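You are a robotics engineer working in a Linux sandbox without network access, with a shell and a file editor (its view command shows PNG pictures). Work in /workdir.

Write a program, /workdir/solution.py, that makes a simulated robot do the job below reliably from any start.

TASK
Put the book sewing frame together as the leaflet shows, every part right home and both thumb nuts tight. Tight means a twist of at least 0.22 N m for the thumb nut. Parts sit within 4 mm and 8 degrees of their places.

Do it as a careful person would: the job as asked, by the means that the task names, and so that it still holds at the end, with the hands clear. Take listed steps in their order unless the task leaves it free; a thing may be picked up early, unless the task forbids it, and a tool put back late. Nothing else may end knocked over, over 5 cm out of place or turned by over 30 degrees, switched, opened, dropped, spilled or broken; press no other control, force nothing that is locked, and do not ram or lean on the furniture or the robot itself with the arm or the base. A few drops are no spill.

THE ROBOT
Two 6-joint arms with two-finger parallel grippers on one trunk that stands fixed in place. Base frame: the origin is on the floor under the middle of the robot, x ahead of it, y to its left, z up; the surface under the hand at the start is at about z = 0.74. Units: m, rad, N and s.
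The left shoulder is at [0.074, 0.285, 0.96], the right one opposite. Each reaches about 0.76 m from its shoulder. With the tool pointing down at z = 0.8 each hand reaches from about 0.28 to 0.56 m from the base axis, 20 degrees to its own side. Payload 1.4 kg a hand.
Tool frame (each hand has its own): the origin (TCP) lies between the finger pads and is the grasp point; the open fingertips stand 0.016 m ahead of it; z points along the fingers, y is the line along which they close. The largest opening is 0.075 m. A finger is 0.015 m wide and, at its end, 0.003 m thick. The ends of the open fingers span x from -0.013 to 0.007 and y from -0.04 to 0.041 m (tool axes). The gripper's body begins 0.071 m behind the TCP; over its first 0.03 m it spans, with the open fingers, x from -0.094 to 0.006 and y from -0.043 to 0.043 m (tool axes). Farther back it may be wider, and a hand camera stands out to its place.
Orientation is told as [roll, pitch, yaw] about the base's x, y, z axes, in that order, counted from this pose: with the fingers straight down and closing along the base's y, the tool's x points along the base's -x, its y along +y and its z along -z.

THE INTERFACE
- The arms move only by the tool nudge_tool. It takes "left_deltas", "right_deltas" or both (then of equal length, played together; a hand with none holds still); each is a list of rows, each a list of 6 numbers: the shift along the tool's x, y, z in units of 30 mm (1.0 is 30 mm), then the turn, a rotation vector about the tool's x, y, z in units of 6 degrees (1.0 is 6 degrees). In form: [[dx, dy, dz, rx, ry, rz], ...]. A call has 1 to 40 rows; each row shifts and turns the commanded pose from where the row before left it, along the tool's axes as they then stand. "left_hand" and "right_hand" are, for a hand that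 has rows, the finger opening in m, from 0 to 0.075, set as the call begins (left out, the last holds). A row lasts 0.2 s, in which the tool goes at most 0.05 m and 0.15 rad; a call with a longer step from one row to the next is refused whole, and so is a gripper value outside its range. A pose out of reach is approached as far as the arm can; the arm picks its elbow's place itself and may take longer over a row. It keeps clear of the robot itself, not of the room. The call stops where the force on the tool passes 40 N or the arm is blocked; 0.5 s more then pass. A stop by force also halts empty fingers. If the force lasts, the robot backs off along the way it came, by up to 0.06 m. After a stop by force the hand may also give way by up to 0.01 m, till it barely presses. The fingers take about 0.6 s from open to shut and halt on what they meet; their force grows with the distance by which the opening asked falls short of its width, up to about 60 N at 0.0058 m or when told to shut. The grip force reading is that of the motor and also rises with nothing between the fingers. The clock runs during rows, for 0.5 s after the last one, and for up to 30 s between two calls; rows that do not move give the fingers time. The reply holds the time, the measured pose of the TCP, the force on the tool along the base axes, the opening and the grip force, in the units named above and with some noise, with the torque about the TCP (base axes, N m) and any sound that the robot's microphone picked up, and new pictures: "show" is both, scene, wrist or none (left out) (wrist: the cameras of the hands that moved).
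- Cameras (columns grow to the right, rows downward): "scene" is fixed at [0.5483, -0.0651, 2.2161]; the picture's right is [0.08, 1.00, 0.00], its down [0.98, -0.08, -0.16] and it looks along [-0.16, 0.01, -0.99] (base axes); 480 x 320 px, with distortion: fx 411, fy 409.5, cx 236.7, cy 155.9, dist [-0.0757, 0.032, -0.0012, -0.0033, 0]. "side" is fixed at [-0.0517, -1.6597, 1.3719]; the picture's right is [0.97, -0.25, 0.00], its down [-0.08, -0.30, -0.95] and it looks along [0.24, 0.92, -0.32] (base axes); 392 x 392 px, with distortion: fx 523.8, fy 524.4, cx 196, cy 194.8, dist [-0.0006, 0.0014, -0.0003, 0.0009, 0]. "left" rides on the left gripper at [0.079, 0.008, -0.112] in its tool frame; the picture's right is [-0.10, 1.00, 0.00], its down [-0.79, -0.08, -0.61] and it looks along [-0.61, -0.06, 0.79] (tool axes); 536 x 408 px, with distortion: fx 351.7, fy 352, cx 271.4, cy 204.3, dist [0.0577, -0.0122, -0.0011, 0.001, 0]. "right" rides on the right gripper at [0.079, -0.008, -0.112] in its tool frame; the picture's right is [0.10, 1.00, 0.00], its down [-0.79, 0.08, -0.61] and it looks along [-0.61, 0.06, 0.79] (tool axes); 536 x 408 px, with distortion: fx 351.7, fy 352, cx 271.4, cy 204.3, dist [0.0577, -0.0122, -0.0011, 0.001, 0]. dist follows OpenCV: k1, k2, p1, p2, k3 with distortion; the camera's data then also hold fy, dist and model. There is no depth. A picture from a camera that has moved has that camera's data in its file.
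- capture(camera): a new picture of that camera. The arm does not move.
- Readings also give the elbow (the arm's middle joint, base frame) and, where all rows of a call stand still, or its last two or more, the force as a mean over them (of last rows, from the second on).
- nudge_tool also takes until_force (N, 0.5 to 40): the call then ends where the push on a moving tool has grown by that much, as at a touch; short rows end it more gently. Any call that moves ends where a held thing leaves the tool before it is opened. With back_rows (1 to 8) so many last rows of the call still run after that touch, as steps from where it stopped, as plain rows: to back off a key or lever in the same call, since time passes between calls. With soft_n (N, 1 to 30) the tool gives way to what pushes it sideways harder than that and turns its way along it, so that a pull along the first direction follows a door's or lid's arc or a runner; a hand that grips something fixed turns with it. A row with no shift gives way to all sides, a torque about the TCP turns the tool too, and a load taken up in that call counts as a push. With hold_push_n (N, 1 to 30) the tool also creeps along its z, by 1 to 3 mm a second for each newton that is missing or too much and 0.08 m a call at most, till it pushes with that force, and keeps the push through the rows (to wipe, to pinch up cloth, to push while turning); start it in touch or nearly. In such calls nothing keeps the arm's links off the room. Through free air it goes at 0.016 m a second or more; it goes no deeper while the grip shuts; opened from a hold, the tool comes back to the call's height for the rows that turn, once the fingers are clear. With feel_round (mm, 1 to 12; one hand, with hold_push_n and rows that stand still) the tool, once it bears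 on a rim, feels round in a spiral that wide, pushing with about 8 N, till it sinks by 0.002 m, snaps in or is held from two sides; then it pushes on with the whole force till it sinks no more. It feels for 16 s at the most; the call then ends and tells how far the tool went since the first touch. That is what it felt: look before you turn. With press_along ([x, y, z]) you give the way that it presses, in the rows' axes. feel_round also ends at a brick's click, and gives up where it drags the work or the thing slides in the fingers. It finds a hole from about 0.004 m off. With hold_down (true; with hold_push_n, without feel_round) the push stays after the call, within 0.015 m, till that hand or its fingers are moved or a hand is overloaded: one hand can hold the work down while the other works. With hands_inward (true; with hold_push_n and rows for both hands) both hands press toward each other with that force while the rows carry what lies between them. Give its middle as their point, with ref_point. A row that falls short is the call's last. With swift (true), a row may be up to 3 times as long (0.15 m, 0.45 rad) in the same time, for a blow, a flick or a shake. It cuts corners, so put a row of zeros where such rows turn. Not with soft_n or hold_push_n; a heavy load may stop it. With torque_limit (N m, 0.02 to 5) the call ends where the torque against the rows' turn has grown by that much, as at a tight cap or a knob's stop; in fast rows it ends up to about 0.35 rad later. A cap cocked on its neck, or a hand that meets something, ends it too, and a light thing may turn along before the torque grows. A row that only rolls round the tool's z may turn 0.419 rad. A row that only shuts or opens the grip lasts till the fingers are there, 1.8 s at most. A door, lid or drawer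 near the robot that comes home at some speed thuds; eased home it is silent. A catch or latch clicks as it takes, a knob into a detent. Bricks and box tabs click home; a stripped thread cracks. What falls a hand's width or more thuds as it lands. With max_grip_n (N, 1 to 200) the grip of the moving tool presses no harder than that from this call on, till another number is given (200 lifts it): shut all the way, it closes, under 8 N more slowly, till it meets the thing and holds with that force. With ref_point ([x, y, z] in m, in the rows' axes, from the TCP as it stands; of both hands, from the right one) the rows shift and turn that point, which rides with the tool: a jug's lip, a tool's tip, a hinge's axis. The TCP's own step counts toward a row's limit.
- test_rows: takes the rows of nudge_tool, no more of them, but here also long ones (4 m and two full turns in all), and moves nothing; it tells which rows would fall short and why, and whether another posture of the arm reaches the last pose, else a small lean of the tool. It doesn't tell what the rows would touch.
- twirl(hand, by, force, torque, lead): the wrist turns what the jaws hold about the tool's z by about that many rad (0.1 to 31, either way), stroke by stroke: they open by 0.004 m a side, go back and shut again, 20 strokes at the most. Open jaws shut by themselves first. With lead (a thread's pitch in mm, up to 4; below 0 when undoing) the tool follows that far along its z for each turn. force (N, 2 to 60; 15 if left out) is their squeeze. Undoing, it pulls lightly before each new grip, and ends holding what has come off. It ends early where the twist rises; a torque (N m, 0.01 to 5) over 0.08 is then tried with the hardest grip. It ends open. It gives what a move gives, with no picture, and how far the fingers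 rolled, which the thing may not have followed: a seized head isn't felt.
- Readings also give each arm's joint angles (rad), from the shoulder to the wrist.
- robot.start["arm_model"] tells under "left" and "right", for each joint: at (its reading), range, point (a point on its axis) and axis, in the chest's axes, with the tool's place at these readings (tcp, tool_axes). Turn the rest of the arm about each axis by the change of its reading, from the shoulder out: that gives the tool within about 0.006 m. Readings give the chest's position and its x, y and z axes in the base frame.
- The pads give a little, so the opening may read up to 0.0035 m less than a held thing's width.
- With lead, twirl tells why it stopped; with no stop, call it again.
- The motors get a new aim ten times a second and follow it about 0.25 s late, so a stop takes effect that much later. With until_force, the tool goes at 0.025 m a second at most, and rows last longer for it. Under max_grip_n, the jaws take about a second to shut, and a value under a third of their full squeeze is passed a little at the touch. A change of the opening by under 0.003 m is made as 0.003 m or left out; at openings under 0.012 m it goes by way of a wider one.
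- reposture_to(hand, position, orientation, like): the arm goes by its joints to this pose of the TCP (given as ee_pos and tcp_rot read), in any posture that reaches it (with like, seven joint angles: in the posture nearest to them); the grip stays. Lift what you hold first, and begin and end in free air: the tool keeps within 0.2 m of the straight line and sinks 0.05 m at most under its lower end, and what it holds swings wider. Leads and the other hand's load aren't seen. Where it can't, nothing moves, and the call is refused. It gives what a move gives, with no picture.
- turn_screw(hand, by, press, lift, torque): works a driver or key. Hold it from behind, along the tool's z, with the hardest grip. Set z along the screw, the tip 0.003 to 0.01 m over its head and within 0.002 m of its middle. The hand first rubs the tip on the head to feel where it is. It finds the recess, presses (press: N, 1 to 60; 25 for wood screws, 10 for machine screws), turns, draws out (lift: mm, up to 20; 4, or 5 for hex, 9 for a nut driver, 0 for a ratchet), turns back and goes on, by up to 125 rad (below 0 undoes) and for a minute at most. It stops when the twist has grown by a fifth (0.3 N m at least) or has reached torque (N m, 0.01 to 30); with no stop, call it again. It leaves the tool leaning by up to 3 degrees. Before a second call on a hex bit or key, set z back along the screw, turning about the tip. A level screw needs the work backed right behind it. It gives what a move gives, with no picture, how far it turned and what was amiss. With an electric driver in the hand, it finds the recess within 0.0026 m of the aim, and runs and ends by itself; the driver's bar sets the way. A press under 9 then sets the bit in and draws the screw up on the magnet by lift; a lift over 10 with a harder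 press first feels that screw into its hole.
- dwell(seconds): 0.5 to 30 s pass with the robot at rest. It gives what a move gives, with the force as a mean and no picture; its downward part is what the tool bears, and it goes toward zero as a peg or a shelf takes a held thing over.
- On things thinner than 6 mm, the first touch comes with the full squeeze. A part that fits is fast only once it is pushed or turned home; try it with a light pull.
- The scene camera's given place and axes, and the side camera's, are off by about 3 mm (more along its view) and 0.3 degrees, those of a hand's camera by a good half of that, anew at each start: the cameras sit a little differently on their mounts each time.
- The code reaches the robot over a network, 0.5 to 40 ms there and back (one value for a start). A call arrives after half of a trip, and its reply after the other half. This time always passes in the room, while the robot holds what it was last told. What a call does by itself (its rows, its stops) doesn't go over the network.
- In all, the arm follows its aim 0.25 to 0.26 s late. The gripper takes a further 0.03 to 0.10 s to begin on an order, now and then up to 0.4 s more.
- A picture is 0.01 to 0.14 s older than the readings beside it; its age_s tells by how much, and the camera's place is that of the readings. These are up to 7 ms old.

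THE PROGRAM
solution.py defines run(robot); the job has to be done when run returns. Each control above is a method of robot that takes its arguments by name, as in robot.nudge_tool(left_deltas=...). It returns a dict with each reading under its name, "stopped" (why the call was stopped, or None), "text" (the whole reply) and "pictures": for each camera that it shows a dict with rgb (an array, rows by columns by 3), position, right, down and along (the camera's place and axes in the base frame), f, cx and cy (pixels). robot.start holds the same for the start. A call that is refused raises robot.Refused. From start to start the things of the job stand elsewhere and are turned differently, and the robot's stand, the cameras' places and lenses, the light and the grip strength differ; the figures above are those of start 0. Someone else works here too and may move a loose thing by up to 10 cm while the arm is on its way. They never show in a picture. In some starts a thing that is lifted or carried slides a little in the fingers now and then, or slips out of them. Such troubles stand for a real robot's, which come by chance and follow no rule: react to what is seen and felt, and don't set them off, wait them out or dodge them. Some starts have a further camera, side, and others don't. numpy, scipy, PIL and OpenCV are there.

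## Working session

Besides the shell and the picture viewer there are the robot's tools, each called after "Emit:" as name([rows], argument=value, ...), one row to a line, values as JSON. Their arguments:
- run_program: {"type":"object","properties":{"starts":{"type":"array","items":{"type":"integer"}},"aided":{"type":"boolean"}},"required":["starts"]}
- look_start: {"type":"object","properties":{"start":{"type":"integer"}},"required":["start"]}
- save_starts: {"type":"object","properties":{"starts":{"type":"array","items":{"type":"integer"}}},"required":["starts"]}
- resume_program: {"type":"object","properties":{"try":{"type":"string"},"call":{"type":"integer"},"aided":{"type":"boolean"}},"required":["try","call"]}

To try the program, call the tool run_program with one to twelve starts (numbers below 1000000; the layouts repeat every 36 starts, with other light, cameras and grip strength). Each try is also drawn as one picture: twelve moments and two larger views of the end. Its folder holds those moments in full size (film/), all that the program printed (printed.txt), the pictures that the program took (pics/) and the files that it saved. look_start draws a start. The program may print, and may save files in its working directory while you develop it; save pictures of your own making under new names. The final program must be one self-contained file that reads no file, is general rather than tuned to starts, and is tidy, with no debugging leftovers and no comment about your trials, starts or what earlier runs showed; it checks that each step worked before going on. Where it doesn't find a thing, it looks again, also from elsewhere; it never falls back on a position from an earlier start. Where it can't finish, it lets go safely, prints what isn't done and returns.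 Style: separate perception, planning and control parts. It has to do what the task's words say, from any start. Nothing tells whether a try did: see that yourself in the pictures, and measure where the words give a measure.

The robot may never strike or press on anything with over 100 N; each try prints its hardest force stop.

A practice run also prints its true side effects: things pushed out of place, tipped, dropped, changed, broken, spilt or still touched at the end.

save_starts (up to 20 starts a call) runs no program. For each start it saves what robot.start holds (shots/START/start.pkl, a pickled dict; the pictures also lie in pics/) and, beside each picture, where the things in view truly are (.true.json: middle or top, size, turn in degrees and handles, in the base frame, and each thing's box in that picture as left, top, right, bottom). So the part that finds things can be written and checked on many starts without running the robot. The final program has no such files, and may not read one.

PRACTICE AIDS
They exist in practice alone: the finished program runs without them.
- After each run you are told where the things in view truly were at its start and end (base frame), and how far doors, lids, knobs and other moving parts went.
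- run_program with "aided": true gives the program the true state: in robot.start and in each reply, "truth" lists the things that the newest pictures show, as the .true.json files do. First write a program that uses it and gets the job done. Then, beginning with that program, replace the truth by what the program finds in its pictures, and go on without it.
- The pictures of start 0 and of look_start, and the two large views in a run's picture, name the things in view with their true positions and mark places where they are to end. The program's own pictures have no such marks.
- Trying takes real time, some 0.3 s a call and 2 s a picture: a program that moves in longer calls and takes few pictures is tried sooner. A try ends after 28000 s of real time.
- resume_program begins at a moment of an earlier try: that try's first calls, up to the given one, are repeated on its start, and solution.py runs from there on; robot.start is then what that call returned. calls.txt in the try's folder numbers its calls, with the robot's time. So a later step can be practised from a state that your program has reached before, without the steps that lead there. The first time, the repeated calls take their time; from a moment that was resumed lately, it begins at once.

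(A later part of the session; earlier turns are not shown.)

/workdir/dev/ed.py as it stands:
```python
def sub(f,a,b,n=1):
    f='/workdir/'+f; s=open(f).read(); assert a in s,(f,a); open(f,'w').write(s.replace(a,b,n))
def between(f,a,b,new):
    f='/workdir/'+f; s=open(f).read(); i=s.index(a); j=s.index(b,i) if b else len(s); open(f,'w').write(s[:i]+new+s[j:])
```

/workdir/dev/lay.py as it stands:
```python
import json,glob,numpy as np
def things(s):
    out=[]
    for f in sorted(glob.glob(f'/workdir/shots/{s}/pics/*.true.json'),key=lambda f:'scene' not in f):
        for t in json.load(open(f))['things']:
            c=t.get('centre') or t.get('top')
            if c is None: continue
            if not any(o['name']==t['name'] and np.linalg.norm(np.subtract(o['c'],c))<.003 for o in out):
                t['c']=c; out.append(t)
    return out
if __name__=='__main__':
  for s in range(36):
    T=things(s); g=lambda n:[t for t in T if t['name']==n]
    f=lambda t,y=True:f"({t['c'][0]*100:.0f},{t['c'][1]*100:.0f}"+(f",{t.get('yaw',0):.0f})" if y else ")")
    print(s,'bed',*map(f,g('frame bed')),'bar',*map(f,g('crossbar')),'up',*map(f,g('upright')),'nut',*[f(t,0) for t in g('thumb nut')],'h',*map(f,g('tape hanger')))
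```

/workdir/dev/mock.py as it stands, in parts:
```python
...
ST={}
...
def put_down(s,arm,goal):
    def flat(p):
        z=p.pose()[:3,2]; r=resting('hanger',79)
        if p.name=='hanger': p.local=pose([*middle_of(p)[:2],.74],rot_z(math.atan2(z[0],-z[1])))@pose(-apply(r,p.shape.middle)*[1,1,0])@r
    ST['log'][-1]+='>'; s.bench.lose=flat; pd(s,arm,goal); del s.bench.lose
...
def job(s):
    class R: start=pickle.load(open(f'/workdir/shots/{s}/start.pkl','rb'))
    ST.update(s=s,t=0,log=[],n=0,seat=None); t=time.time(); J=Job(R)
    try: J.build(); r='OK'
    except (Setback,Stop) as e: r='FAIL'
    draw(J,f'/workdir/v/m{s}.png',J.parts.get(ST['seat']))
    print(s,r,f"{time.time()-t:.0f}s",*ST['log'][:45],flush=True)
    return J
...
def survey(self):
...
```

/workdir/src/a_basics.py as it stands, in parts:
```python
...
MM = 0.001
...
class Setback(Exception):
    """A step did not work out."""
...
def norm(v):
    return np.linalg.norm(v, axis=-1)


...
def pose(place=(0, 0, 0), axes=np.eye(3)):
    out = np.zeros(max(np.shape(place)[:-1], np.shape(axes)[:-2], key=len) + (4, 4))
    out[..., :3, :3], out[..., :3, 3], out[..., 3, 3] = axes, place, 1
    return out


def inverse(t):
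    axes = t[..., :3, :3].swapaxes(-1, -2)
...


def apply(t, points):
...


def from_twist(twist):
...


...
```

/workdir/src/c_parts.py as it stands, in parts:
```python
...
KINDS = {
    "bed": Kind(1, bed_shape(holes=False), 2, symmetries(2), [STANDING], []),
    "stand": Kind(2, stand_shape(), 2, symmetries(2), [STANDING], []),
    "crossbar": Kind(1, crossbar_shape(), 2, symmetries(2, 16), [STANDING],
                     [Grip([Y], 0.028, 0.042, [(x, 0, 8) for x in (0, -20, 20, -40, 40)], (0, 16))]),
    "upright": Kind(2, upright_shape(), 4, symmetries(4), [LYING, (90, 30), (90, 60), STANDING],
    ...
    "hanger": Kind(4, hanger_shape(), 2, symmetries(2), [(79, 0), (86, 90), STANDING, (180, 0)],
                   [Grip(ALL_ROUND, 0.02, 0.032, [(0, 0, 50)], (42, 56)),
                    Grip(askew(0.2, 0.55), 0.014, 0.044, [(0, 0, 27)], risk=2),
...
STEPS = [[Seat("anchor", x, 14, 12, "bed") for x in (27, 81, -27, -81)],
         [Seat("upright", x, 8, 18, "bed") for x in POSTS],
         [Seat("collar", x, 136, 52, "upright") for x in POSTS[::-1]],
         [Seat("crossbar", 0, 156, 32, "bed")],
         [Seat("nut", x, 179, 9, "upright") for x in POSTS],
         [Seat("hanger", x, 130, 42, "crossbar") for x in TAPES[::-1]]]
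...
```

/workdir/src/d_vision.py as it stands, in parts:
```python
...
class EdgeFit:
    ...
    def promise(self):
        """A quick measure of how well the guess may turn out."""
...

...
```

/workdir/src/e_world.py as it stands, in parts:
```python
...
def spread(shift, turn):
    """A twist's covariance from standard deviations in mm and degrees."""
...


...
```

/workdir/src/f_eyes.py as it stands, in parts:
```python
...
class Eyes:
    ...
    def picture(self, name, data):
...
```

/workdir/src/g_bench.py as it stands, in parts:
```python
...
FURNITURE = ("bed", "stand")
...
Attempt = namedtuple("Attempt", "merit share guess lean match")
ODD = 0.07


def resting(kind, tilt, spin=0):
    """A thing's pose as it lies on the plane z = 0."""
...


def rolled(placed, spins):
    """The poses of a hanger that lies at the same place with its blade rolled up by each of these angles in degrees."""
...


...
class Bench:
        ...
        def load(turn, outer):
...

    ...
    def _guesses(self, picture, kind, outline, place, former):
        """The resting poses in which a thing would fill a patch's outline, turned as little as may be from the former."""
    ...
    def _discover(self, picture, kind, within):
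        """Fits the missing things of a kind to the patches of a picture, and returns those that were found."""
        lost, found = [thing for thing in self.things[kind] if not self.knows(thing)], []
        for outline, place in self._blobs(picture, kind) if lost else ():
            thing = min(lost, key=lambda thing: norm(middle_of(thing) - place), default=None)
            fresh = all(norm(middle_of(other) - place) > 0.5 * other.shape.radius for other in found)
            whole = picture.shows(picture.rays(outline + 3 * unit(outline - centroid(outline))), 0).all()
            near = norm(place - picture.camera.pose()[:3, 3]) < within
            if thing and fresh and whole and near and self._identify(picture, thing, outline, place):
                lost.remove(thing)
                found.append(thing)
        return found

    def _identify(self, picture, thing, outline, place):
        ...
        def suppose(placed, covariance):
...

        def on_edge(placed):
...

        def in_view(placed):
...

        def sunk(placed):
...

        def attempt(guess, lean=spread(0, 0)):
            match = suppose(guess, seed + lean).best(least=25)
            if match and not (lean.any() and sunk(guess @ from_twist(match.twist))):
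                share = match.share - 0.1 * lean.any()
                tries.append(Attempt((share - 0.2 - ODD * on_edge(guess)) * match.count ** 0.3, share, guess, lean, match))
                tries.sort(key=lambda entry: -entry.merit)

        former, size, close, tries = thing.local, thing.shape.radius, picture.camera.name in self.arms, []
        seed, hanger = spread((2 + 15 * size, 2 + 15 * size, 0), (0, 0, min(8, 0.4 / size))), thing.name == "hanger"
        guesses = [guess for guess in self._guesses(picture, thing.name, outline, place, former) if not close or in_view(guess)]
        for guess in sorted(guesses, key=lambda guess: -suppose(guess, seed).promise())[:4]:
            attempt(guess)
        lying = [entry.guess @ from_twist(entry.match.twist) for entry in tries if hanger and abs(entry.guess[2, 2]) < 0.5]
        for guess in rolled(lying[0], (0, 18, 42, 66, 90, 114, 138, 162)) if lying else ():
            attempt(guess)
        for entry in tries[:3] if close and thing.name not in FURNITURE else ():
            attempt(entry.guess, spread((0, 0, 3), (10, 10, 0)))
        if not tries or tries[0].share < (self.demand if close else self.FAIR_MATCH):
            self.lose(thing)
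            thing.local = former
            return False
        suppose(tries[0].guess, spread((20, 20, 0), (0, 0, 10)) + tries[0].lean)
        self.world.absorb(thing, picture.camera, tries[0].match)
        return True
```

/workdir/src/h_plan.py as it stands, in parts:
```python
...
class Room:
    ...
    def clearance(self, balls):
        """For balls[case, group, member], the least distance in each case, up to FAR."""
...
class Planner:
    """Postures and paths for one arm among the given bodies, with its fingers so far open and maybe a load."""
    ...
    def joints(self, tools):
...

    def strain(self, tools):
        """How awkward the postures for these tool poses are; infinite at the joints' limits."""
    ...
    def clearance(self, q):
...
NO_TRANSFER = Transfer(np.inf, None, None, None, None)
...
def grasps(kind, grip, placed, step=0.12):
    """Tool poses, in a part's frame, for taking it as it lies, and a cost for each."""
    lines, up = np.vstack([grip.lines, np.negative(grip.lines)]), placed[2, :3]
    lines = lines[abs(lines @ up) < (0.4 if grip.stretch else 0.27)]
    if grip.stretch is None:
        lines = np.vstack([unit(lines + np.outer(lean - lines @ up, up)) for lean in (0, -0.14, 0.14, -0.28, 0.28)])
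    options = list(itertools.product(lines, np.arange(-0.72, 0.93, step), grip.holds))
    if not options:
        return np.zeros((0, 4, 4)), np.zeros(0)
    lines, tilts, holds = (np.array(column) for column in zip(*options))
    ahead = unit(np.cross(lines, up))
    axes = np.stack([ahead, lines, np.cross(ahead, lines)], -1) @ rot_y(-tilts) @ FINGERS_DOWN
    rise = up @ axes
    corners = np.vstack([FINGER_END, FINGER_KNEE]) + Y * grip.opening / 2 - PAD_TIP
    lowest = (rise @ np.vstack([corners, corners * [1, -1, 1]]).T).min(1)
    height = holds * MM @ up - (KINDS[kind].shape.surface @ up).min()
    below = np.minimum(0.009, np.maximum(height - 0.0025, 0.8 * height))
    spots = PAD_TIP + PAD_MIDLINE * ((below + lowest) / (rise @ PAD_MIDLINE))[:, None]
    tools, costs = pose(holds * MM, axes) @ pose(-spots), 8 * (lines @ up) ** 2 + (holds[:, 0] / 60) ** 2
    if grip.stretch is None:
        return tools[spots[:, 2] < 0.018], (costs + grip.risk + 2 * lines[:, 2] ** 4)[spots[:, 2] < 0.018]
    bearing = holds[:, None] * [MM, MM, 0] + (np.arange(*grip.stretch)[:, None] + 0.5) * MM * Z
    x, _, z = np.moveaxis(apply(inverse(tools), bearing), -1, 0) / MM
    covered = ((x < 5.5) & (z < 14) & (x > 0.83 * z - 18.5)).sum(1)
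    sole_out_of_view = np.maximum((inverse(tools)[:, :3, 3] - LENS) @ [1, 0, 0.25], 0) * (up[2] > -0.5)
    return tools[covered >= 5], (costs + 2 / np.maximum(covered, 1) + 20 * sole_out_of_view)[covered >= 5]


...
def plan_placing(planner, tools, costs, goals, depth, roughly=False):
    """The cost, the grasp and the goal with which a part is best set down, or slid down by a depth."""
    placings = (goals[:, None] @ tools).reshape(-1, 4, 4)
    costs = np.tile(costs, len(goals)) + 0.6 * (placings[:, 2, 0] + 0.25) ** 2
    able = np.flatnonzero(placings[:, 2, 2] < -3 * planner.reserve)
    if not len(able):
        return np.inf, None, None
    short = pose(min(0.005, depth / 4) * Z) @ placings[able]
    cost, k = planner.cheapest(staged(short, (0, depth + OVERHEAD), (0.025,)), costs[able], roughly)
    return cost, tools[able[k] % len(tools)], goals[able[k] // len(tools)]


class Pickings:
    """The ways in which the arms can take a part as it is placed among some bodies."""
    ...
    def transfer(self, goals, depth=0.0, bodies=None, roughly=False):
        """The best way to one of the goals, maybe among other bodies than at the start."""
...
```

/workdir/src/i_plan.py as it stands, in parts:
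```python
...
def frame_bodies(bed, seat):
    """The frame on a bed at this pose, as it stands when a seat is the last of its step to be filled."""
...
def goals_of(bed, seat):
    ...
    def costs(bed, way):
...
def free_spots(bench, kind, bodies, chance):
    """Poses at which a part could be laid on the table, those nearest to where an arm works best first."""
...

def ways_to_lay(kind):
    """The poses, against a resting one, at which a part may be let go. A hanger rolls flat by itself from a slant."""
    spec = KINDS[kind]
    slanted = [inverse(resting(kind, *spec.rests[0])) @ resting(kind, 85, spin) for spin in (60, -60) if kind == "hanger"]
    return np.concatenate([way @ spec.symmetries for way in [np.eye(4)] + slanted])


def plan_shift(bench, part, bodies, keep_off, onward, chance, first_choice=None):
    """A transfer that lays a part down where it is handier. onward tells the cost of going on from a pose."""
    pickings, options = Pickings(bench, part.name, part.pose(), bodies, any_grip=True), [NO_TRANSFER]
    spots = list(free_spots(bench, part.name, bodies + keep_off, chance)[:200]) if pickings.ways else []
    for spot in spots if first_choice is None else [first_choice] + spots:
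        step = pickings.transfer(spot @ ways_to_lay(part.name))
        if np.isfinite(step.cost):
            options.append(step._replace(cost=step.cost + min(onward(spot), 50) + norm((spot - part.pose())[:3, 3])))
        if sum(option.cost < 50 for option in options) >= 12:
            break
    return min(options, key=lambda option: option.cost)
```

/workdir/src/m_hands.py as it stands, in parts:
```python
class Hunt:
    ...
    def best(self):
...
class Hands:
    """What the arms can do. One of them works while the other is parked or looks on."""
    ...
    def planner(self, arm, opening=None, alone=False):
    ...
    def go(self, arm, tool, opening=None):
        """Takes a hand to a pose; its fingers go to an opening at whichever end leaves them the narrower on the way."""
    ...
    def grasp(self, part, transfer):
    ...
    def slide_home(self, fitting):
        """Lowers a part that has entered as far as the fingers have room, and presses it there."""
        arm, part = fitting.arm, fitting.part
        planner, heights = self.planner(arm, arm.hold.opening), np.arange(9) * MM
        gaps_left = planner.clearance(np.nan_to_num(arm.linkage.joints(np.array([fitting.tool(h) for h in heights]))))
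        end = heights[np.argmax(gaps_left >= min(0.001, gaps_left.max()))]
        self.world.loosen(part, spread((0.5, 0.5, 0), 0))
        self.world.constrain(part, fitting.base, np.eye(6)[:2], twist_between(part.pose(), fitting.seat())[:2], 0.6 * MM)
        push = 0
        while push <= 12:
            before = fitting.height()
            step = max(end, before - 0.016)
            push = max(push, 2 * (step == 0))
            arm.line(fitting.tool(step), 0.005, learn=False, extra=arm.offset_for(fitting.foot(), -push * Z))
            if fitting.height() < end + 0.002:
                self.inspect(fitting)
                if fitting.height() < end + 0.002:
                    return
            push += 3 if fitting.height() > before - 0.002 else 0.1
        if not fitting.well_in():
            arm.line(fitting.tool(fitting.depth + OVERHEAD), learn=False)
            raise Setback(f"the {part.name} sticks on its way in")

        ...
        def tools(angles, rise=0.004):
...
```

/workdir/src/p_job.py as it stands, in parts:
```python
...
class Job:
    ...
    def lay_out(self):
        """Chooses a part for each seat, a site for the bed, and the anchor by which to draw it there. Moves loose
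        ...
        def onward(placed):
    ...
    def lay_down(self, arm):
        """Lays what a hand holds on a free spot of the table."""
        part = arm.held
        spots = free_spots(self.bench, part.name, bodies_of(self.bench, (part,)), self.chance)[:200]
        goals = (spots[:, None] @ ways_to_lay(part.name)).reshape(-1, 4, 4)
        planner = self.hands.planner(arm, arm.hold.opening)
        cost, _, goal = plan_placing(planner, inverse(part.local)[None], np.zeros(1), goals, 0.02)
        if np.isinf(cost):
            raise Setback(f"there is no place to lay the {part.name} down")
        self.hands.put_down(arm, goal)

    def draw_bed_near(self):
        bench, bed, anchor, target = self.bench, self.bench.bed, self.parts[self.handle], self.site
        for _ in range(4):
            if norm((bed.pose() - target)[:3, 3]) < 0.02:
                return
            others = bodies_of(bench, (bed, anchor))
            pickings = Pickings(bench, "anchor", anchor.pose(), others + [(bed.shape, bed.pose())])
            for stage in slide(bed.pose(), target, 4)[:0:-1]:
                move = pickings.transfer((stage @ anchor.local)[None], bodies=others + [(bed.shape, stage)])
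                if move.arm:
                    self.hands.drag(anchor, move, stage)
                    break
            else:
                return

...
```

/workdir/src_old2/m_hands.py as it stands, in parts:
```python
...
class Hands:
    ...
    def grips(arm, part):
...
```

View /workdir/v/a.png

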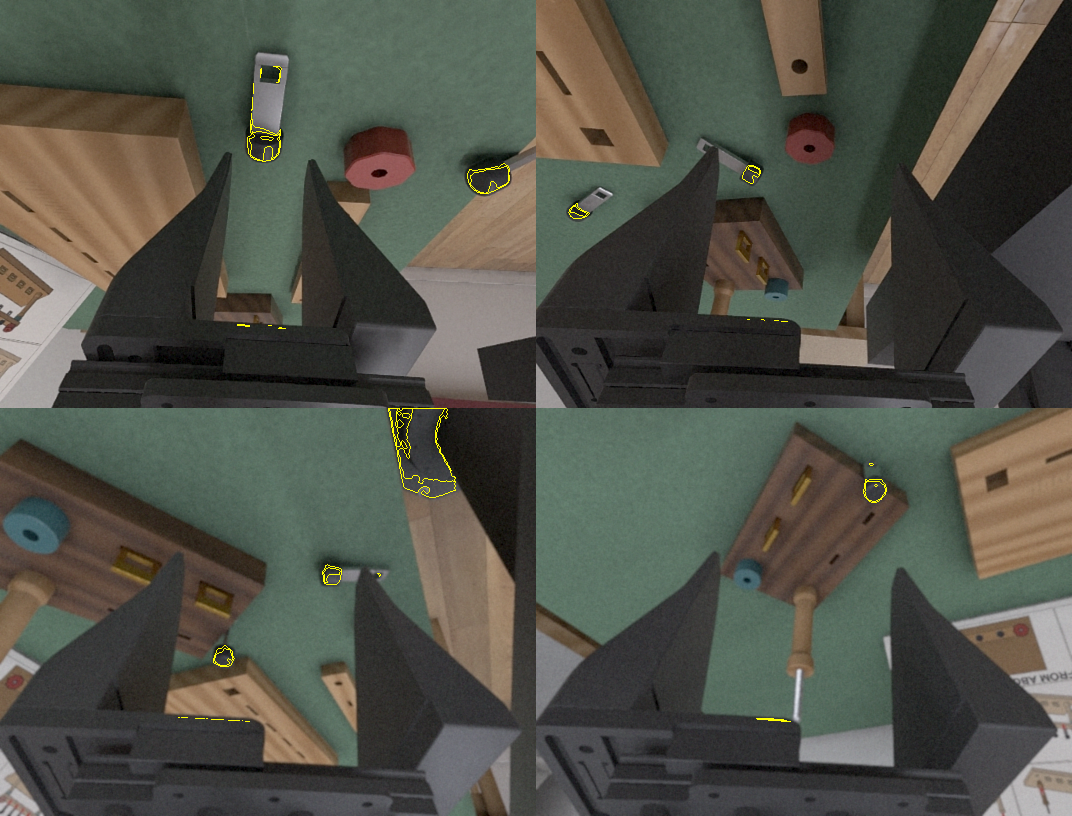

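```bash
cd /workdir; cat > /tmp/e1.py <<'EOF'
from ed import *
f='src/g_bench.py'
sub(f,"\nODD = 0.07\n","\n")
between(f,'        def attempt(guess',"        if not tries or tries[0].share <",'''        def attempt(guess, lean=spread(0, 0)):
            if tries and tries[0].share > 0.88 and not on_edge(tries[0].guess):
                return
            match = suppose(guess, seed + lean).best(least=55 if hanger else 25)
            if match and not (lean.any() and sunk(guess @ from_twist(match.twist))):
                share = match.share - 0.1 * lean.any()
                tries.append(Attempt((share - 0.2 - 0.06 * on_edge(guess)) * match.count ** 0.3, share, guess, lean, match))
                tries.sort(key=lambda entry: -entry.merit)

        former, size, close, tries = thing.local, thing.shape.radius, picture.camera.name in self.arms, []
        seed, hanger = spread((2 + 15 * size, 2 + 15 * size, 0), (0, 0, min(8, 0.4 / size))), thing.name == "hanger"
        guesses = [guess for guess in self._guesses(picture, thing.name, outline, place, former) if not close or in_view(guess)]
        for guess in sorted(guesses, key=lambda guess: -suppose(guess, seed).promise()):
            if len(tries) < 3 or all(abs(guess[2, 2] - entry.guess[2, 2]) > 0.05 for entry in tries):
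                attempt(guess)
        lying = [entry.guess @ from_twist(entry.match.twist) for entry in tries if hanger and abs(entry.guess[2, 2]) < 0.5]
        for guess in rolled(lying[0], (0, 18, 42, 66, 90, 114, 138, 162)) if lying else ():
            attempt(guess)
        for entry in tries[:3] if close and thing.name not in FURNITURE else ():
            attempt(entry.guess, spread((0, 0, 3), (10, 10, 0)))
''')
sub(f,'''            near = norm(place - picture.camera.pose()[:3, 3]) < within
''','''            sight = picture.camera.pose()[:3, 3] - place
            near = norm(sight) < min(within, 2 * sight[2])
''')
f='src/i_plan.py'
between(f,'def ways_to_lay',None,'''def ways_to_lay(kind, spot):
    """The sets of poses at which a part may be let go on a spot, the best first. A hanger need not lie flat."""
    return [placed @ KINDS[kind].symmetries for placed in (rolled(spot, (0, 25, -25, 50, -50)) if kind == "hanger" else [spot])]


def plan_shift(bench, part, bodies, keep_off, onward, chance, first_choice=None):
    """A transfer that lays a part down where it is handier. onward tells the cost of going on from a pose."""
    pickings, options = Pickings(bench, part.name, part.pose(), bodies, any_grip=True), [NO_TRANSFER]
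    spots = list(free_spots(bench, part.name, bodies + keep_off, chance)[:200]) if pickings.ways else []
    for spot in spots if first_choice is None else [first_choice] + spots:
        step = min(map(pickings.transfer, ways_to_lay(part.name, spot)), key=lambda step: step.cost + slant_of(step.goal))
        if step.arm:
            cost = step.cost + slant_of(step.goal) + min(onward(spot), 50) + norm((spot - part.pose())[:3, 3])
            options.append(step._replace(cost=cost))
        if sum(option.cost < 50 for option in options) >= 12:
            break
    return min(options, key=lambda option: option.cost)

''')
EOF
PYTHONPATH=dev python /tmp/e1.py; cat dev/mock.py dev/mall.sh dev/mh.sh
```

```text
"""Plan-only test: the world model itself stands in for the room."""
import sys,time,pickle,os,glob,traceback
sys.path.insert(0,'/workdir/dev')
from lay import things
for f in sorted(glob.glob('/workdir/src/[a-p]_*.py')): exec(compile(open(f).read(),f,'exec'))
np.set_printoptions(precision=2,suppress=True,linewidth=200)
V='-v' in sys.argv
ST={}
def send(self,aims,still=0,opening=None,**k):
    self.linkage.q=np.array(aims[-1]); self.aim=self.q; ST['t']+=.2*(len(aims)+still)+.5
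    if opening is not None: self.opening=opening if opening else ST['w']
    return True
Arm.send=send; Arm.synchronise=lambda s:None; Lag.lead=lambda s,q,c:np.zeros(6); Arm.offset_for=lambda s,*a:0; Linkage.PLAY=np.zeros(6)
Eyes.check_mount=lambda s,p:None
Bench.look=lambda s,a:dict.fromkeys(s.world.things,True)
dp=Arm.dip; Arm.dip=lambda s,p,d:dp(s,p,d if s.held else .0015)
sq=Hands.squeeze
def squeeze(s,arm,grip,force=200): ST['w']=grip.width-.001; sq(s,arm,grip,force)
Hands.squeeze=squeeze
pk=Hands.pick
def pick(s,part,t):
    T=part.pose()@t.grasp; ST['log'].append(f"{part.name[:2]}{t.arm.side[0].upper()}{-T[2,0]:.1f}"+('' if t.grip.stretch else f'w{math.degrees(math.asin(min(1,abs(t.grasp[2,1])))):.0f}')+(f'({t.cost:.1f})' if t.cost>3 else '')); pk(s,part,t)
Hands.pick=pick
pd=Hands.put_down
def put_down(s,arm,goal):
    def flat(p):
        z=p.pose()[:3,2]; r=resting('hanger',79)
        if p.name=='hanger': p.local=pose([*middle_of(p)[:2],.74],rot_z(math.atan2(z[0],-z[1])))@pose(-apply(r,p.shape.middle)*[1,1,0])@r
    ST['log'][-1]+='>'; s.bench.lose=flat; pd(s,arm,goal); del s.bench.lose
Hands.put_down=put_down
def screw(s,nut,up,arm,grasp,h):
    ST['log'].append(f"[{arm.side[0]} {grasp[0,2]:.1f} {(h[0]-h[-1])/DEG:.0f}]"); T=pose(apply(up.pose(),NUT_TIGHT*Z),rot_z(h[0]))@grasp; s.go(arm,T@pose(-.02*Z)); arm.line(T); s.back_off(arm,NUT_GRIP)
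Hands.screw=screw
rc=Job.recover
class Stop(Exception): pass
def recover(s,t):
    ST['log'].append(f'!!{t}'); ST['n']=ST.get('n',0)+1
    if ST['n']>int(os.environ.get('NR',0)): raise Stop
    rc(s,t)
ft=Job.fit
def fit(s,seat): ST['seat']=seat; ft(s,seat)
Job.fit=fit
def draw(J,f,mark=None):
    b=J.bench; im=np.full((400,720,3),255,np.uint8); P=lambda p:np.round(np.stack([360-500*p[...,1],450-500*p[...,0]],-1)*8).astype(np.int32)
    cv2.fillPoly(im,[P(b.outline)],(200,235,200),16,3)
    cv2.fillPoly(im,[P(apply(b.leaflet,np.array([[0,-.21,0],[0,.21,0],[.18,.21,0],[.18,-.21,0]])))],(180,180,180),16,3)
    cv2.fillPoly(im,[P(np.array([[.163,.43],[.163,-.43],[0,-.43],[0,.43]]))],(90,90,90),16,3)
    col=dict(bed=(140,190,230),stand=(60,80,120),crossbar=(60,140,200),upright=(0,120,255),collar=(160,140,0),nut=(0,0,255),anchor=(0,255,255),hanger=(0,0,0))
    for t in sorted(b.world.things,key=lambda t:middle_of(t)[2]):
        cv2.fillConvexPoly(im,cv2.convexHull(P(apply(t.pose(),t.shape.surface))),col[t.name],16,3)
        if t is mark: cv2.circle(im,tuple(map(int,P(middle_of(t)))),200,(255,0,255),1,16,3)
    cv2.putText(im,str(ST['s']),(4,24),0,.8,(0,0,0),2); cv2.imwrite(f,im)
def job(s):
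    class R: start=pickle.load(open(f'/workdir/shots/{s}/start.pkl','rb'))
    ST.update(s=s,t=0,log=[],n=0,seat=None); t=time.time(); J=Job(R)
    try: J.build(); r='OK'
    except (Setback,Stop) as e: r='FAIL'
    draw(J,f'/workdir/v/m{s}.png',J.parts.get(ST['seat']))
    print(s,r,f"{time.time()-t:.0f}s",*ST['log'][:45],flush=True)
    return J
Job.recover=recover
ex=Planner._explore
def explore(s,*a): ST['log'].append('~'); return ex(s,*a)
Planner._explore=explore
pb=plan_bed
def plan_bed(b,p):
    r=pb(b,p); ST['log'].append(f"{(r-b.bed.pose())[:2,3]} {heading(r@inverse(b.bed.pose())):.1f} {(r@seat_on_bed(STEPS[3][0]))[:2,3]}"); return r
def survey(self):
    b=self.bench; W=b.world; T=things(ST['s']); g=lambda n:[t for t in T if t['name']==n]
    f=f"/workdir/dev/tables/{ST['s']}.pkl"
    for a in self.hands.arms: self.hands.park(a)
    if os.path.exists(f): b.outline,b.leaflet=pickle.load(open(f,'rb'))
    else: b._find_table(b.eyes.picture('scene',self.bench.eyes.robot.start['pictures']['scene']))
    if ST['s'] in (13,30) and not os.path.exists(f): b.outline=hull([[.2,-.6],[.2,.8],[.9,.8],[.9,-.6]]).astype(float); b.leaflet=pose([.7,.1,.74])
    P=lambda t:pose([*t['c'][:2],.74],rot_z(t['yaw']*DEG)); b.unread=[]
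    def add(k,parent,T): n=next(n for n in b.things[k] if not b.knows(n)); return W.put(n,parent,T,spread(.1,.1))
    add('bed',None,P(g('frame bed')[0])); add('crossbar',None,P(g('crossbar')[0]))
    for u in g('upright'):
        o=-1 if u['c'][1]>0 else 1; st=add('stand',None,P(u)@pose([-.0615*o,-.0375,0]))
        for k,l in stand_load(o): add(k,st,l)
    for t in g('thumb nut'): add('nut',None,P(t))
    for t in g('tape hanger'):
        r=resting('hanger',*((86,90) if t.get('tilt',79)>84 or os.environ.get('EDGE') else (79 if t.get('tilt',79)>30 else 0,0))); add('hanger',None,P(t)@pose(-apply(r,KINDS['hanger'].shape.middle)*[1,1,0])@r)
Job.survey=survey
if __name__=='__main__':
  for s in [int(a) for a in sys.argv[1:] if a.isdigit()]: job(s)
#!/bin/bash
cd /workdir; L=${@:-$(seq 0 35)}
echo $L | tr ' ' '\n' | OMP_NUM_THREADS=1 xargs -P2 -n1 timeout 200 python dev/mock.py > /tmp/m.txt 2>&1; sort -n /tmp/m.txt > /tmp/ms.txt
#!/bin/bash
# hanger tokens of the mock results
python - <<'P'
for l in open('/tmp/ms.txt'):
    w=l.split(); print(*w[:3],*[x for x in w[3:] if x.startswith('ha')],l[l.find('!!'):].strip()[:100] if '!!' in l else '')
P
```

```bash
cd /workdir; cat > /tmp/e1.py <<'EOF'
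from ed import *
f='src/i_plan.py'
between(f,'def ways_to_lay',None,'''def ways_to_lay(kind):
    """Sets of poses, against a resting one, at which a part may be let go, the best first. A hanger need not lie flat."""
    spec = KINDS[kind]
    rest = resting(kind, *spec.rests[0])
    slanted = [inverse(rest) @ rolled(rest, (spin, -spin)) for spin in (25, 50, 75) if kind == "hanger"]
    return [spec.symmetries] + [np.concatenate(pair[:, None] @ spec.symmetries) for pair in slanted]


def plan_shift(bench, part, bodies, keep_off, onward, chance, first_choice=None):
    """A transfer that lays a part down where it is handier. onward tells the cost of going on from a pose."""
    pickings, options = Pickings(bench, part.name, part.pose(), bodies, any_grip=True), [NO_TRANSFER]
    spots = list(free_spots(bench, part.name, bodies + keep_off, chance)[:200]) if pickings.ways else []
    for spot in spots if first_choice is None else [first_choice] + spots:
        steps = [pickings.transfer(spot @ ways) for ways in ways_to_lay(part.name)]
        cost, rank = min((step.cost + rank, rank) for rank, step in enumerate(steps))
        if np.isfinite(cost):
            options.append(steps[rank]._replace(cost=cost + min(onward(spot), 50) + norm((spot - part.pose())[:3, 3])))
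        if sum(option.cost < 50 for option in options) >= 12:
            break
    return min(options, key=lambda option: option.cost)

''')
f='src/p_job.py'
between(f,'        goals = (spots[:, None] @ ways_to_lay','    def draw_bed_near','''        planner = self.hands.planner(arm, arm.hold.opening)
        for ways in ways_to_lay(part.name):
            cost, _, goal = plan_placing(planner, inverse(part.local)[None], np.zeros(1), np.concatenate(spots[:, None] @ ways), 0.02)
            if np.isfinite(cost):
                return self.hands.put_down(arm, goal)
        raise Setback(f"there is no place to lay the {part.name} down")

''')
f='dev/mock.py'
sub(f,"z=p.pose()[:3,2]; r=resting('hanger',79)\n","z=p.pose()[:3,2]; sp=math.degrees(math.atan(goal[2,0]/goal[2,1])) if p.name=='hanger' else 0; sp=float(os.environ.get('MK',0)) if not arm.hold.stretch else 66*np.sign(sp)*(abs(sp)>45); r=resting('hanger',86 if sp else 79,sp)\n")
sub(f,"ST['log'][-1]+='>';","ST['log'][-1]+='>'+f'{math.degrees(math.asin(min(1,abs(goal[2,0])))):.0f}'.lstrip('0');")
sub(f,"*((86,90) if","*((86,float(os.environ.get('EDGE',90))) if")
EOF
PYTHONPATH=dev python /tmp/e1.py; sed -i 's/timeout 200/timeout 400/' dev/mall.sh; time (EDGE=90 MK=114 dev/mall.sh 0 2 3 9 14 22 28 31); dev/mh.sh
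```

```text
0 FAIL 30s haR0.1(4.4)>50 haR-0.3(4.9)>50 haL0.1(4.5)>50 haL0.0(3.7)>50 haR0.1(3.9)>50 haR0.1(4.3)>50 hanger !!the hanger cannot be taken where it lies
2 OK 27s haR0.7w28(8.3)>75 haR0.2(5.3)>50 haL0.3(5.0)>50 haL0.6w11(7.2)>75 haL0.1(3.6)>50 haR0.1(3.6)>50 haR-0.6 haR-0.3 haL-0.5 haL-0.6 
3 OK 23s haR0.0(4.5)>50 haR0.2(4.0)>50 haL0.3(7.0)>50 haL0.0(3.7)>50 haR-0.5 haR0.1(3.7)>50 haR-0.3 haL-0.6 haL-0.6 
9 OK 25s haR0.1(4.3)>50 haR-0.4w29(6.6)>50 haL0.0(4.6)>50 haL0.2(4.3)>50 haR-0.6 haR-0.4 haL-0.3 haL-0.6 
14 OK 22s haR0.7w41(10.1)>50 haR0.6w56(7.3)>50 haL0.8w86(8.8)>25 haL0.1(3.7)>50 haR-0.6 haR-0.3 haL-0.5 haL0.1(4.3)>50 haL-0.0(3.6)>50 haL-0.6 
22 OK 21s haR0.1(4.1)>50 haR-0.3(4.7)>50 haR-0.6 haR-0.6 haL-0.4 haL-0.5 
28 OK 25s haR0.2w78(10.3)>50 haR0.1(3.8)>50 haL0.6w56(8.2)>50 haL-0.3(4.7)>50 haR0.2(3.6)>50 haR-0.6 haR-0.5 haL-0.5 haL-0.6 
31 OK 27s haR0.1(4.1)>50 haL0.2(4.9)>50 haL0.3w12(6.3)>50 haL0.6w56(7.9)>50 haR-0.6 haL-0.3 haL-0.6 haL0.1(3.6)>50 haL-0.6 
real	1m44.662s
user	3m4.626s
sys	0m10.785s
```

```bash
cd /workdir; cat > dev/t30.py <<'EOF'
import sys; A=sys.argv[1:]; sys.argv=sys.argv[:1]
__name__='x'; exec(open('/workdir/dev/mock.py').read())
for s in map(int,A):
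    class R: start=pickle.load(open(f'/workdir/shots/{s}/start.pkl','rb'))
    ST.update(s=s,t=0,log=[],n=0,seat=None); J=Job(R); J.survey(); J.lay_out(); b=J.bench; print(s,ST['log'][0])
    grip=KINDS['hanger'].grips[0]
    for ang in (0,30,60,90,120,150):
        placed=pose([.4,0,.74])@resting('hanger',86 if ang else 79,ang); tools,costs=grasps('hanger',grip,placed,0.04)
        k=(abs((placed@tools)[:,2,1])<0.1); tools,costs=tools[k],costs[k]; row=[]
        for seat in STEPS[5]:
            for arm in b.arms.values():
                c,g,goal=plan_placing(Planner(arm,b.level,frame_bodies(J.site,seat),grip.opening),tools,costs,goals_of(J.site,seat),0.042)
                row.append(f"{c:4.1f}/{math.degrees(math.acos(-g[2,2])):2.0f}" if g is not None and np.isfinite(c) else '   -   ')
            row.append('|')
        print(f'{ang:4d}',*row)
EOF
OMP_NUM_THREADS=1 python dev/t30.py 0 22 9
```

```text
0 [0. 0.] 0.0 [ 0.4 -0.1]
   0    -       -    |    -       -    |    -       -    |    -       -    |
  30    -       -    |    -     1.5/33 |    -     1.1/33 |    -     1.1/33 |
  60    -     0.9/33 |    -     1.2/33 |    -       -    |    -       -    |
  90  1.8/45  0.8/45 |    -     0.7/45 |  0.6/45  1.2/33 |  0.5/45  0.6/45 |
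 120    -       -    |    -       -    |  2.6/33    -    |    -       -    |
 150    -       -    |    -       -    |    -       -    |    -       -    |
22 [0. 0.] -0.0 [0.42 0.02]
   0    -       -    |    -       -    |    -       -    |    -       -    |
  30    -     1.1/33 |    -     1.1/36 |    -     2.3/52 |    -       -    |
  60    -       -    |    -       -    |    -       -    |    -       -    |
  90  0.6/45  0.6/45 |    -     0.6/45 |  0.6/45    -    |  0.6/45  0.9/45 |
 120    -       -    |    -       -    |    -       -    |    -       -    |
 150    -       -    |  1.6/45    -    |  1.0/33    -    |  1.1/33    -    |
9 [0. 0.] -0.0 [0.4  0.07]
   0    -       -    |    -       -    |    -       -    |    -       -    |
  30    -     1.0/33 |    -     2.0/47 |    -       -    |    -       -    |
  60    -       -    |    -       -    |    -       -    |    -       -    |
  90  0.6/45  0.6/45 |    -     0.6/45 |  0.6/45    -    |  0.7/45  1.3/45 |
 120    -       -    |    -       -    |    -       -    |    -       -    |
 150  1.8/40    -    |  0.9/33    -    |  1.0/33    -    |  1.2/33    -    |
```

```bash
cd /workdir; cat >> dev/t30.py <<'EOF'
        if ang in(0,90):
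            T=(goals_of(J.site,STEPS[5][0])[:,None]@tools).reshape(-1,4,4); P=Planner(b.arms['right'],b.level,frame_bodies(J.site,STEPS[5][0]),grip.opening); T=pose(0.005*Z)@T
            ok=np.isfinite(P.strain(T)); print(len(T),ok.sum(),np.column_stack([T[ok,2,0],T[ok,2,2],T[ok,0,2],P.strain(T[ok]),1e3*P.clearance(P.joints(T[ok]))])[::3][:8])
EOF
OMP_NUM_THREADS=1 python dev/t30.py 22; python dev/mock.py 22
```

```text
22 [0. 0.] -0.0 [0.42 0.02]
   0    -       -    |    -       -    |    -       -    |    -       -    |
168 23 [[-0.61 -0.79  0.61  0.   -1.76]
 [-0.7  -0.71  0.7   0.02 -1.42]
 [-0.78 -0.62  0.78  0.05 -1.19]
 [-0.85 -0.52  0.85  0.08 -0.94]
 [-0.91 -0.42  0.91  0.12 -0.58]
 [-0.95 -0.31  0.95  0.17  0.14]
 [-0.98 -0.19  0.98  0.53  1.72]
 [-1.   -0.07  1.    1.23  3.08]]
  30    -     1.1/33 |    -     1.1/36 |    -     2.3/52 |    -       -    |
  60    -       -    |    -       -    |    -       -    |    -       -    |
  90  0.6/45  0.6/45 |    -     0.6/45 |  0.6/45    -    |  0.6/45  0.9/45 |
168 32 [[ 0.94 -0.34 -0.03  1.48 -3.74]
 [ 0.89 -0.45 -0.03  1.13 -3.34]
 [ 0.83 -0.56 -0.03  0.93 -3.34]
 [ 0.76 -0.65 -0.03  0.8  -3.19]
 [ 0.68 -0.74 -0.02  0.72 -2.36]
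 [ 0.58 -0.81 -0.02  0.7  -2.37]
 [-0.73 -0.68 -0.03  0.18  1.98]
 [-0.81 -0.59 -0.03  0.28  1.98]]
 120    -       -    |    -       -    |    -       -    |    -       -    |
 150    -       -    |  1.6/45    -    |  1.0/33    -    |  1.1/33    -    |
22 OK 21s [0. 0.] -0.0 [0.42 0.02] haR0.2> haR-0.1> anL0.2 anR0.3 anR0.3 anL0.3 upL0.1 ~ upR0.1 ~ ~ ~ coR0.4 ~ ~ coL0.2 crL0.5 nuL-0.5 [l 0.0 222] nuR-0.4 [r 0.2 201] haR-0.4 haR-0.4 haL-0.3 haL-0.5
```

```bash
cd /workdir; cat > /tmp/t.py <<'EOF'
import sys; A=sys.argv[1:]; sys.argv=sys.argv[:1]
__name__='x'; exec(open('/workdir/dev/mock.py').read())
pk2=Hands.pick
def pick(s,part,t):
    if part.name=='hanger':
        T=part.pose()@t.grasp; print('lean %.0f'%math.degrees(math.asin(T[2,1])),'line',t.grasp[:3,1],'hold in tool',apply(inverse(t.grasp),0.049*Z)*1e3,'ang %.0f'%math.degrees(math.acos(-t.grasp[2,2])),'cost %.1f'%t.cost)
    pk2(s,part,t)
Hands.pick=pick
for s in A: job(int(s))
EOF
python /tmp/t.py 22 7
```

```text
lean 0 line [-1.  0.  0.] hold in tool [-3.6   0.    9.17] ang 68 cost 1.5
lean 15 line [-0.97  0.26  0.  ] hold in tool [-2.87 -0.   11.18] ang 83 cost 2.3
lean 15 line [0.97 0.26 0.  ] hold in tool [-0.64 -0.   13.  ] ang 51 cost 1.1
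lean 15 line [0.97 0.26 0.  ] hold in tool [-0.64 -0.   13.  ] ang 51 cost 1.1
lean -15 line [ 0.97 -0.26  0.  ] hold in tool [-0.94  0.   11.66] ang 63 cost 1.3
lean -15 line [ 0.97 -0.26  0.  ] hold in tool [-0.51  0.   13.6 ] ang 47 cost 1.0
22 OK 22s [0. 0.] -0.0 [0.42 0.02] haR0.2> haR-0.1> anL0.2 anR0.3 anR0.3 anL0.3 upL0.1 ~ upR0.1 ~ ~ ~ coR0.4 ~ ~ coL0.2 crL0.5 nuL-0.5 [l 0.0 222] nuR-0.4 [r 0.2 201] haR-0.4 haR-0.4 haL-0.3 haL-0.5
lean 0 line [-1.  0.  0.] hold in tool [-3.48  0.    9.49] ang 65 cost 1.7
lean 0 line [-1.  0.  0.] hold in tool [-3.48  0.    9.49] ang 65 cost 1.9
lean 0 line [-1.  0.  0.] hold in tool [-4.71  0.    5.88] ang 86 cost 2.1
lean 15 line [0.97 0.26 0.  ] hold in tool [-0.83 -0.   12.18] ang 58 cost 1.5
lean -15 line [ 0.97 -0.26  0.  ] hold in tool [-0.51  0.   13.6 ] ang 47 cost 1.1
lean 15 line [0.97 0.26 0.  ] hold in tool [-0.94 -0.   11.66] ang 63 cost 1.3
lean 15 line [0.97 0.26 0.  ] hold in tool [-0.64 -0.   13.  ] ang 51 cost 1.1
7 OK 26s [-0.12  0.  ] 0.0 [ 0.38 -0.01] haR0.2> haL0.2> haL-0.1> crR-0.4> ~ anL0.5 anL0.3 anR0.2 anR0.3 upR0.1 ~ upL0.2 ~ ~ ~ coL0.2 ~ ~ coR0.2 crR0.4 nuR0.4 [r 0.0 222] nuL0.7 [l 0.0 229] haL-0.3 haL-0.5 haR-0.3 haR-0.4
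```

```bash
cd /workdir; cat > /tmp/e1.py <<'EOF'
from ed import *
f='src/i_plan.py'
between(f,'def ways_to_lay',None,'''def ways_to_lay(kind):
    """The poses, against a resting one, at which a part may be let go. A hanger may stay on edge."""
    spec = KINDS[kind]
    rest = resting(kind, *spec.rests[0])
    ways = rolled(rest, (0, 66, 90, 114)) if kind == "hanger" else [rest]
    return np.concatenate([inverse(rest) @ way @ spec.symmetries for way in ways])


def plan_shift(bench, part, bodies, keep_off, onward, chance, first_choice=None):
    """A transfer that lays a part down where it is handier. onward tells the cost of going on from a pose."""
    pickings, options = Pickings(bench, part.name, part.pose(), bodies, any_grip=True), [NO_TRANSFER]
    spots = list(free_spots(bench, part.name, bodies + keep_off, chance)[:200]) if pickings.ways else []
    for spot in spots if first_choice is None else [first_choice] + spots:
        step = pickings.transfer(spot @ ways_to_lay(part.name))
        if np.isfinite(step.cost):
            options.append(step._replace(cost=step.cost + min(onward(step.goal), 50) + norm((spot - part.pose())[:3, 3])))
        if sum(option.cost < 50 for option in options) >= 12:
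            break
    return min(options, key=lambda option: option.cost)

''')
f='src/p_job.py'
between(f,'        planner = self.hands.planner(arm, arm.hold.opening)\n        for ways','    def draw_bed_near','''        goals = (spots[:, None] @ ways_to_lay(part.name)).reshape(-1, 4, 4)
        planner = self.hands.planner(arm, arm.hold.opening)
        cost, _, goal = plan_placing(planner, inverse(part.local)[None], np.zeros(1), goals, 0.02)
        if np.isinf(cost):
            raise Setback(f"there is no place to lay the {part.name} down")
        self.hands.put_down(arm, goal)

''')
sub('src/h_plan.py','min(0.005, depth / 4)','min(0.009, depth / 4)')
sub('src/h_plan.py','8 * (lines @ up) ** 2','14 * (lines @ up) ** 2')
sub('src/c_parts.py','[(0, 0, 50)], (42, 56)','[(0, 0, 51)], (42, 56)')
sub('src/m_hands.py','np.arange(9) * MM','np.arange(13) * MM')
s=open('dev/t30.py').read(); open('dev/t30.py','w').write(s[:s.index('        if ang in(0,90)')].replace('(0,30,60,90,120,150)','(0,20,66,90,114,160)'))
EOF
PYTHONPATH=dev python /tmp/e1.py; OMP_NUM_THREADS=1 python dev/t30.py 0 22 & OMP_NUM_THREADS=1 python /tmp/t.py 22 7 > /tmp/o.txt; wait; cat /tmp/o.txt
```

```text
0 [0. 0.] 0.0 [ 0.4 -0.1]
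   0  1.7/74  0.4/38 |  1.1/68  0.4/38 |  0.7/51  0.4/38 |  0.5/38  0.4/38 |
  20  0.9/68  0.5/45 |  0.7/56  0.5/45 |  0.5/45  0.5/45 |  0.5/45  0.6/45 |
  66    -       -    |    -       -    |    -       -    |    -       -    |
  90  1.5/47  0.7/45 |    -     0.5/45 |  0.4/45  1.2/33 |  0.4/45  0.5/45 |
 114    -       -    |    -       -    |    -       -    |    -       -    |
 160    -     0.4/45 |  4.5/70  0.4/45 |  1.5/63  0.4/45 |  0.8/45  0.4/45 |
22 [0. 0.] -0.0 [0.42 0.02]
   0  0.6/49  0.4/38 |  0.5/40  0.4/38 |  0.4/38  0.5/45 |  0.4/38  0.7/56 |
  20  0.5/45  0.5/45 |  0.4/45  0.6/45 |  0.4/45  0.9/54 |  0.4/45  1.4/75 |
  66    -       -    |    -       -    |    -       -    |    -       -    |
  90  0.5/45  0.5/45 |    -     0.5/45 |  0.5/45    -    |  0.5/45  0.8/47 |
 114    -       -    |    -       -    |    -       -    |    -       -    |
 160  1.2/63  0.4/45 |  0.7/45  0.4/45 |  0.6/45  0.4/45 |  0.5/45  0.5/49 |
lean 0 line [-1.  0.  0.] hold in tool [-4.56  0.    9.45] ang 68 cost 0.9
lean 15 line [-0.97  0.26  0.  ] hold in tool [-3.91 -0.   11.18] ang 83 cost 2.2
lean 0 line [1. 0. 0.] hold in tool [-2.47  0.    7.  ] ang 42 cost 0.5
22 FAIL 16s [0. 0.] -0.0 [0.42 0.02] haR0.2> haR-0.1> anL0.2 anR0.3 anR0.3 anL0.3 upL0.1 ~ ~ upR0.1 ~ ~ ~ coR0.4 ~ ~ coL0.4 crL0.5 nuL-0.5 [l 0.0 222] nuR-0.4 [r 0.2 193] haR-0.6 !!the hanger is not right home
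lean 0 line [-1.  0.  0.] hold in tool [-4.43  0.    9.8 ] ang 65 cost 1.1
lean 0 line [-1.  0.  0.] hold in tool [-4.43  0.    9.8 ] ang 65 cost 1.4
lean 0 line [-1.  0.  0.] hold in tool [-5.75  0.    5.84] ang 86 cost 1.6
lean 0 line [1. 0. 0.] hold in tool [-1.96  0.    6.48] ang 65 cost 0.9
7 FAIL 18s [-0.12  0.  ] 0.0 [ 0.38 -0.01] haR0.2> haL0.2> haL-0.1> crR-0.4> ~ anL0.5 anL0.3 anR0.2 anR0.3 upR0.1 ~ upL0.2 ~ ~ ~ coL0.2 ~ ~ coR0.2 crR0.4 nuR0.4 [r 0.0 222] nuL0.7 [l 0.0 229] haL-0.2 !!the hanger is not right home
```

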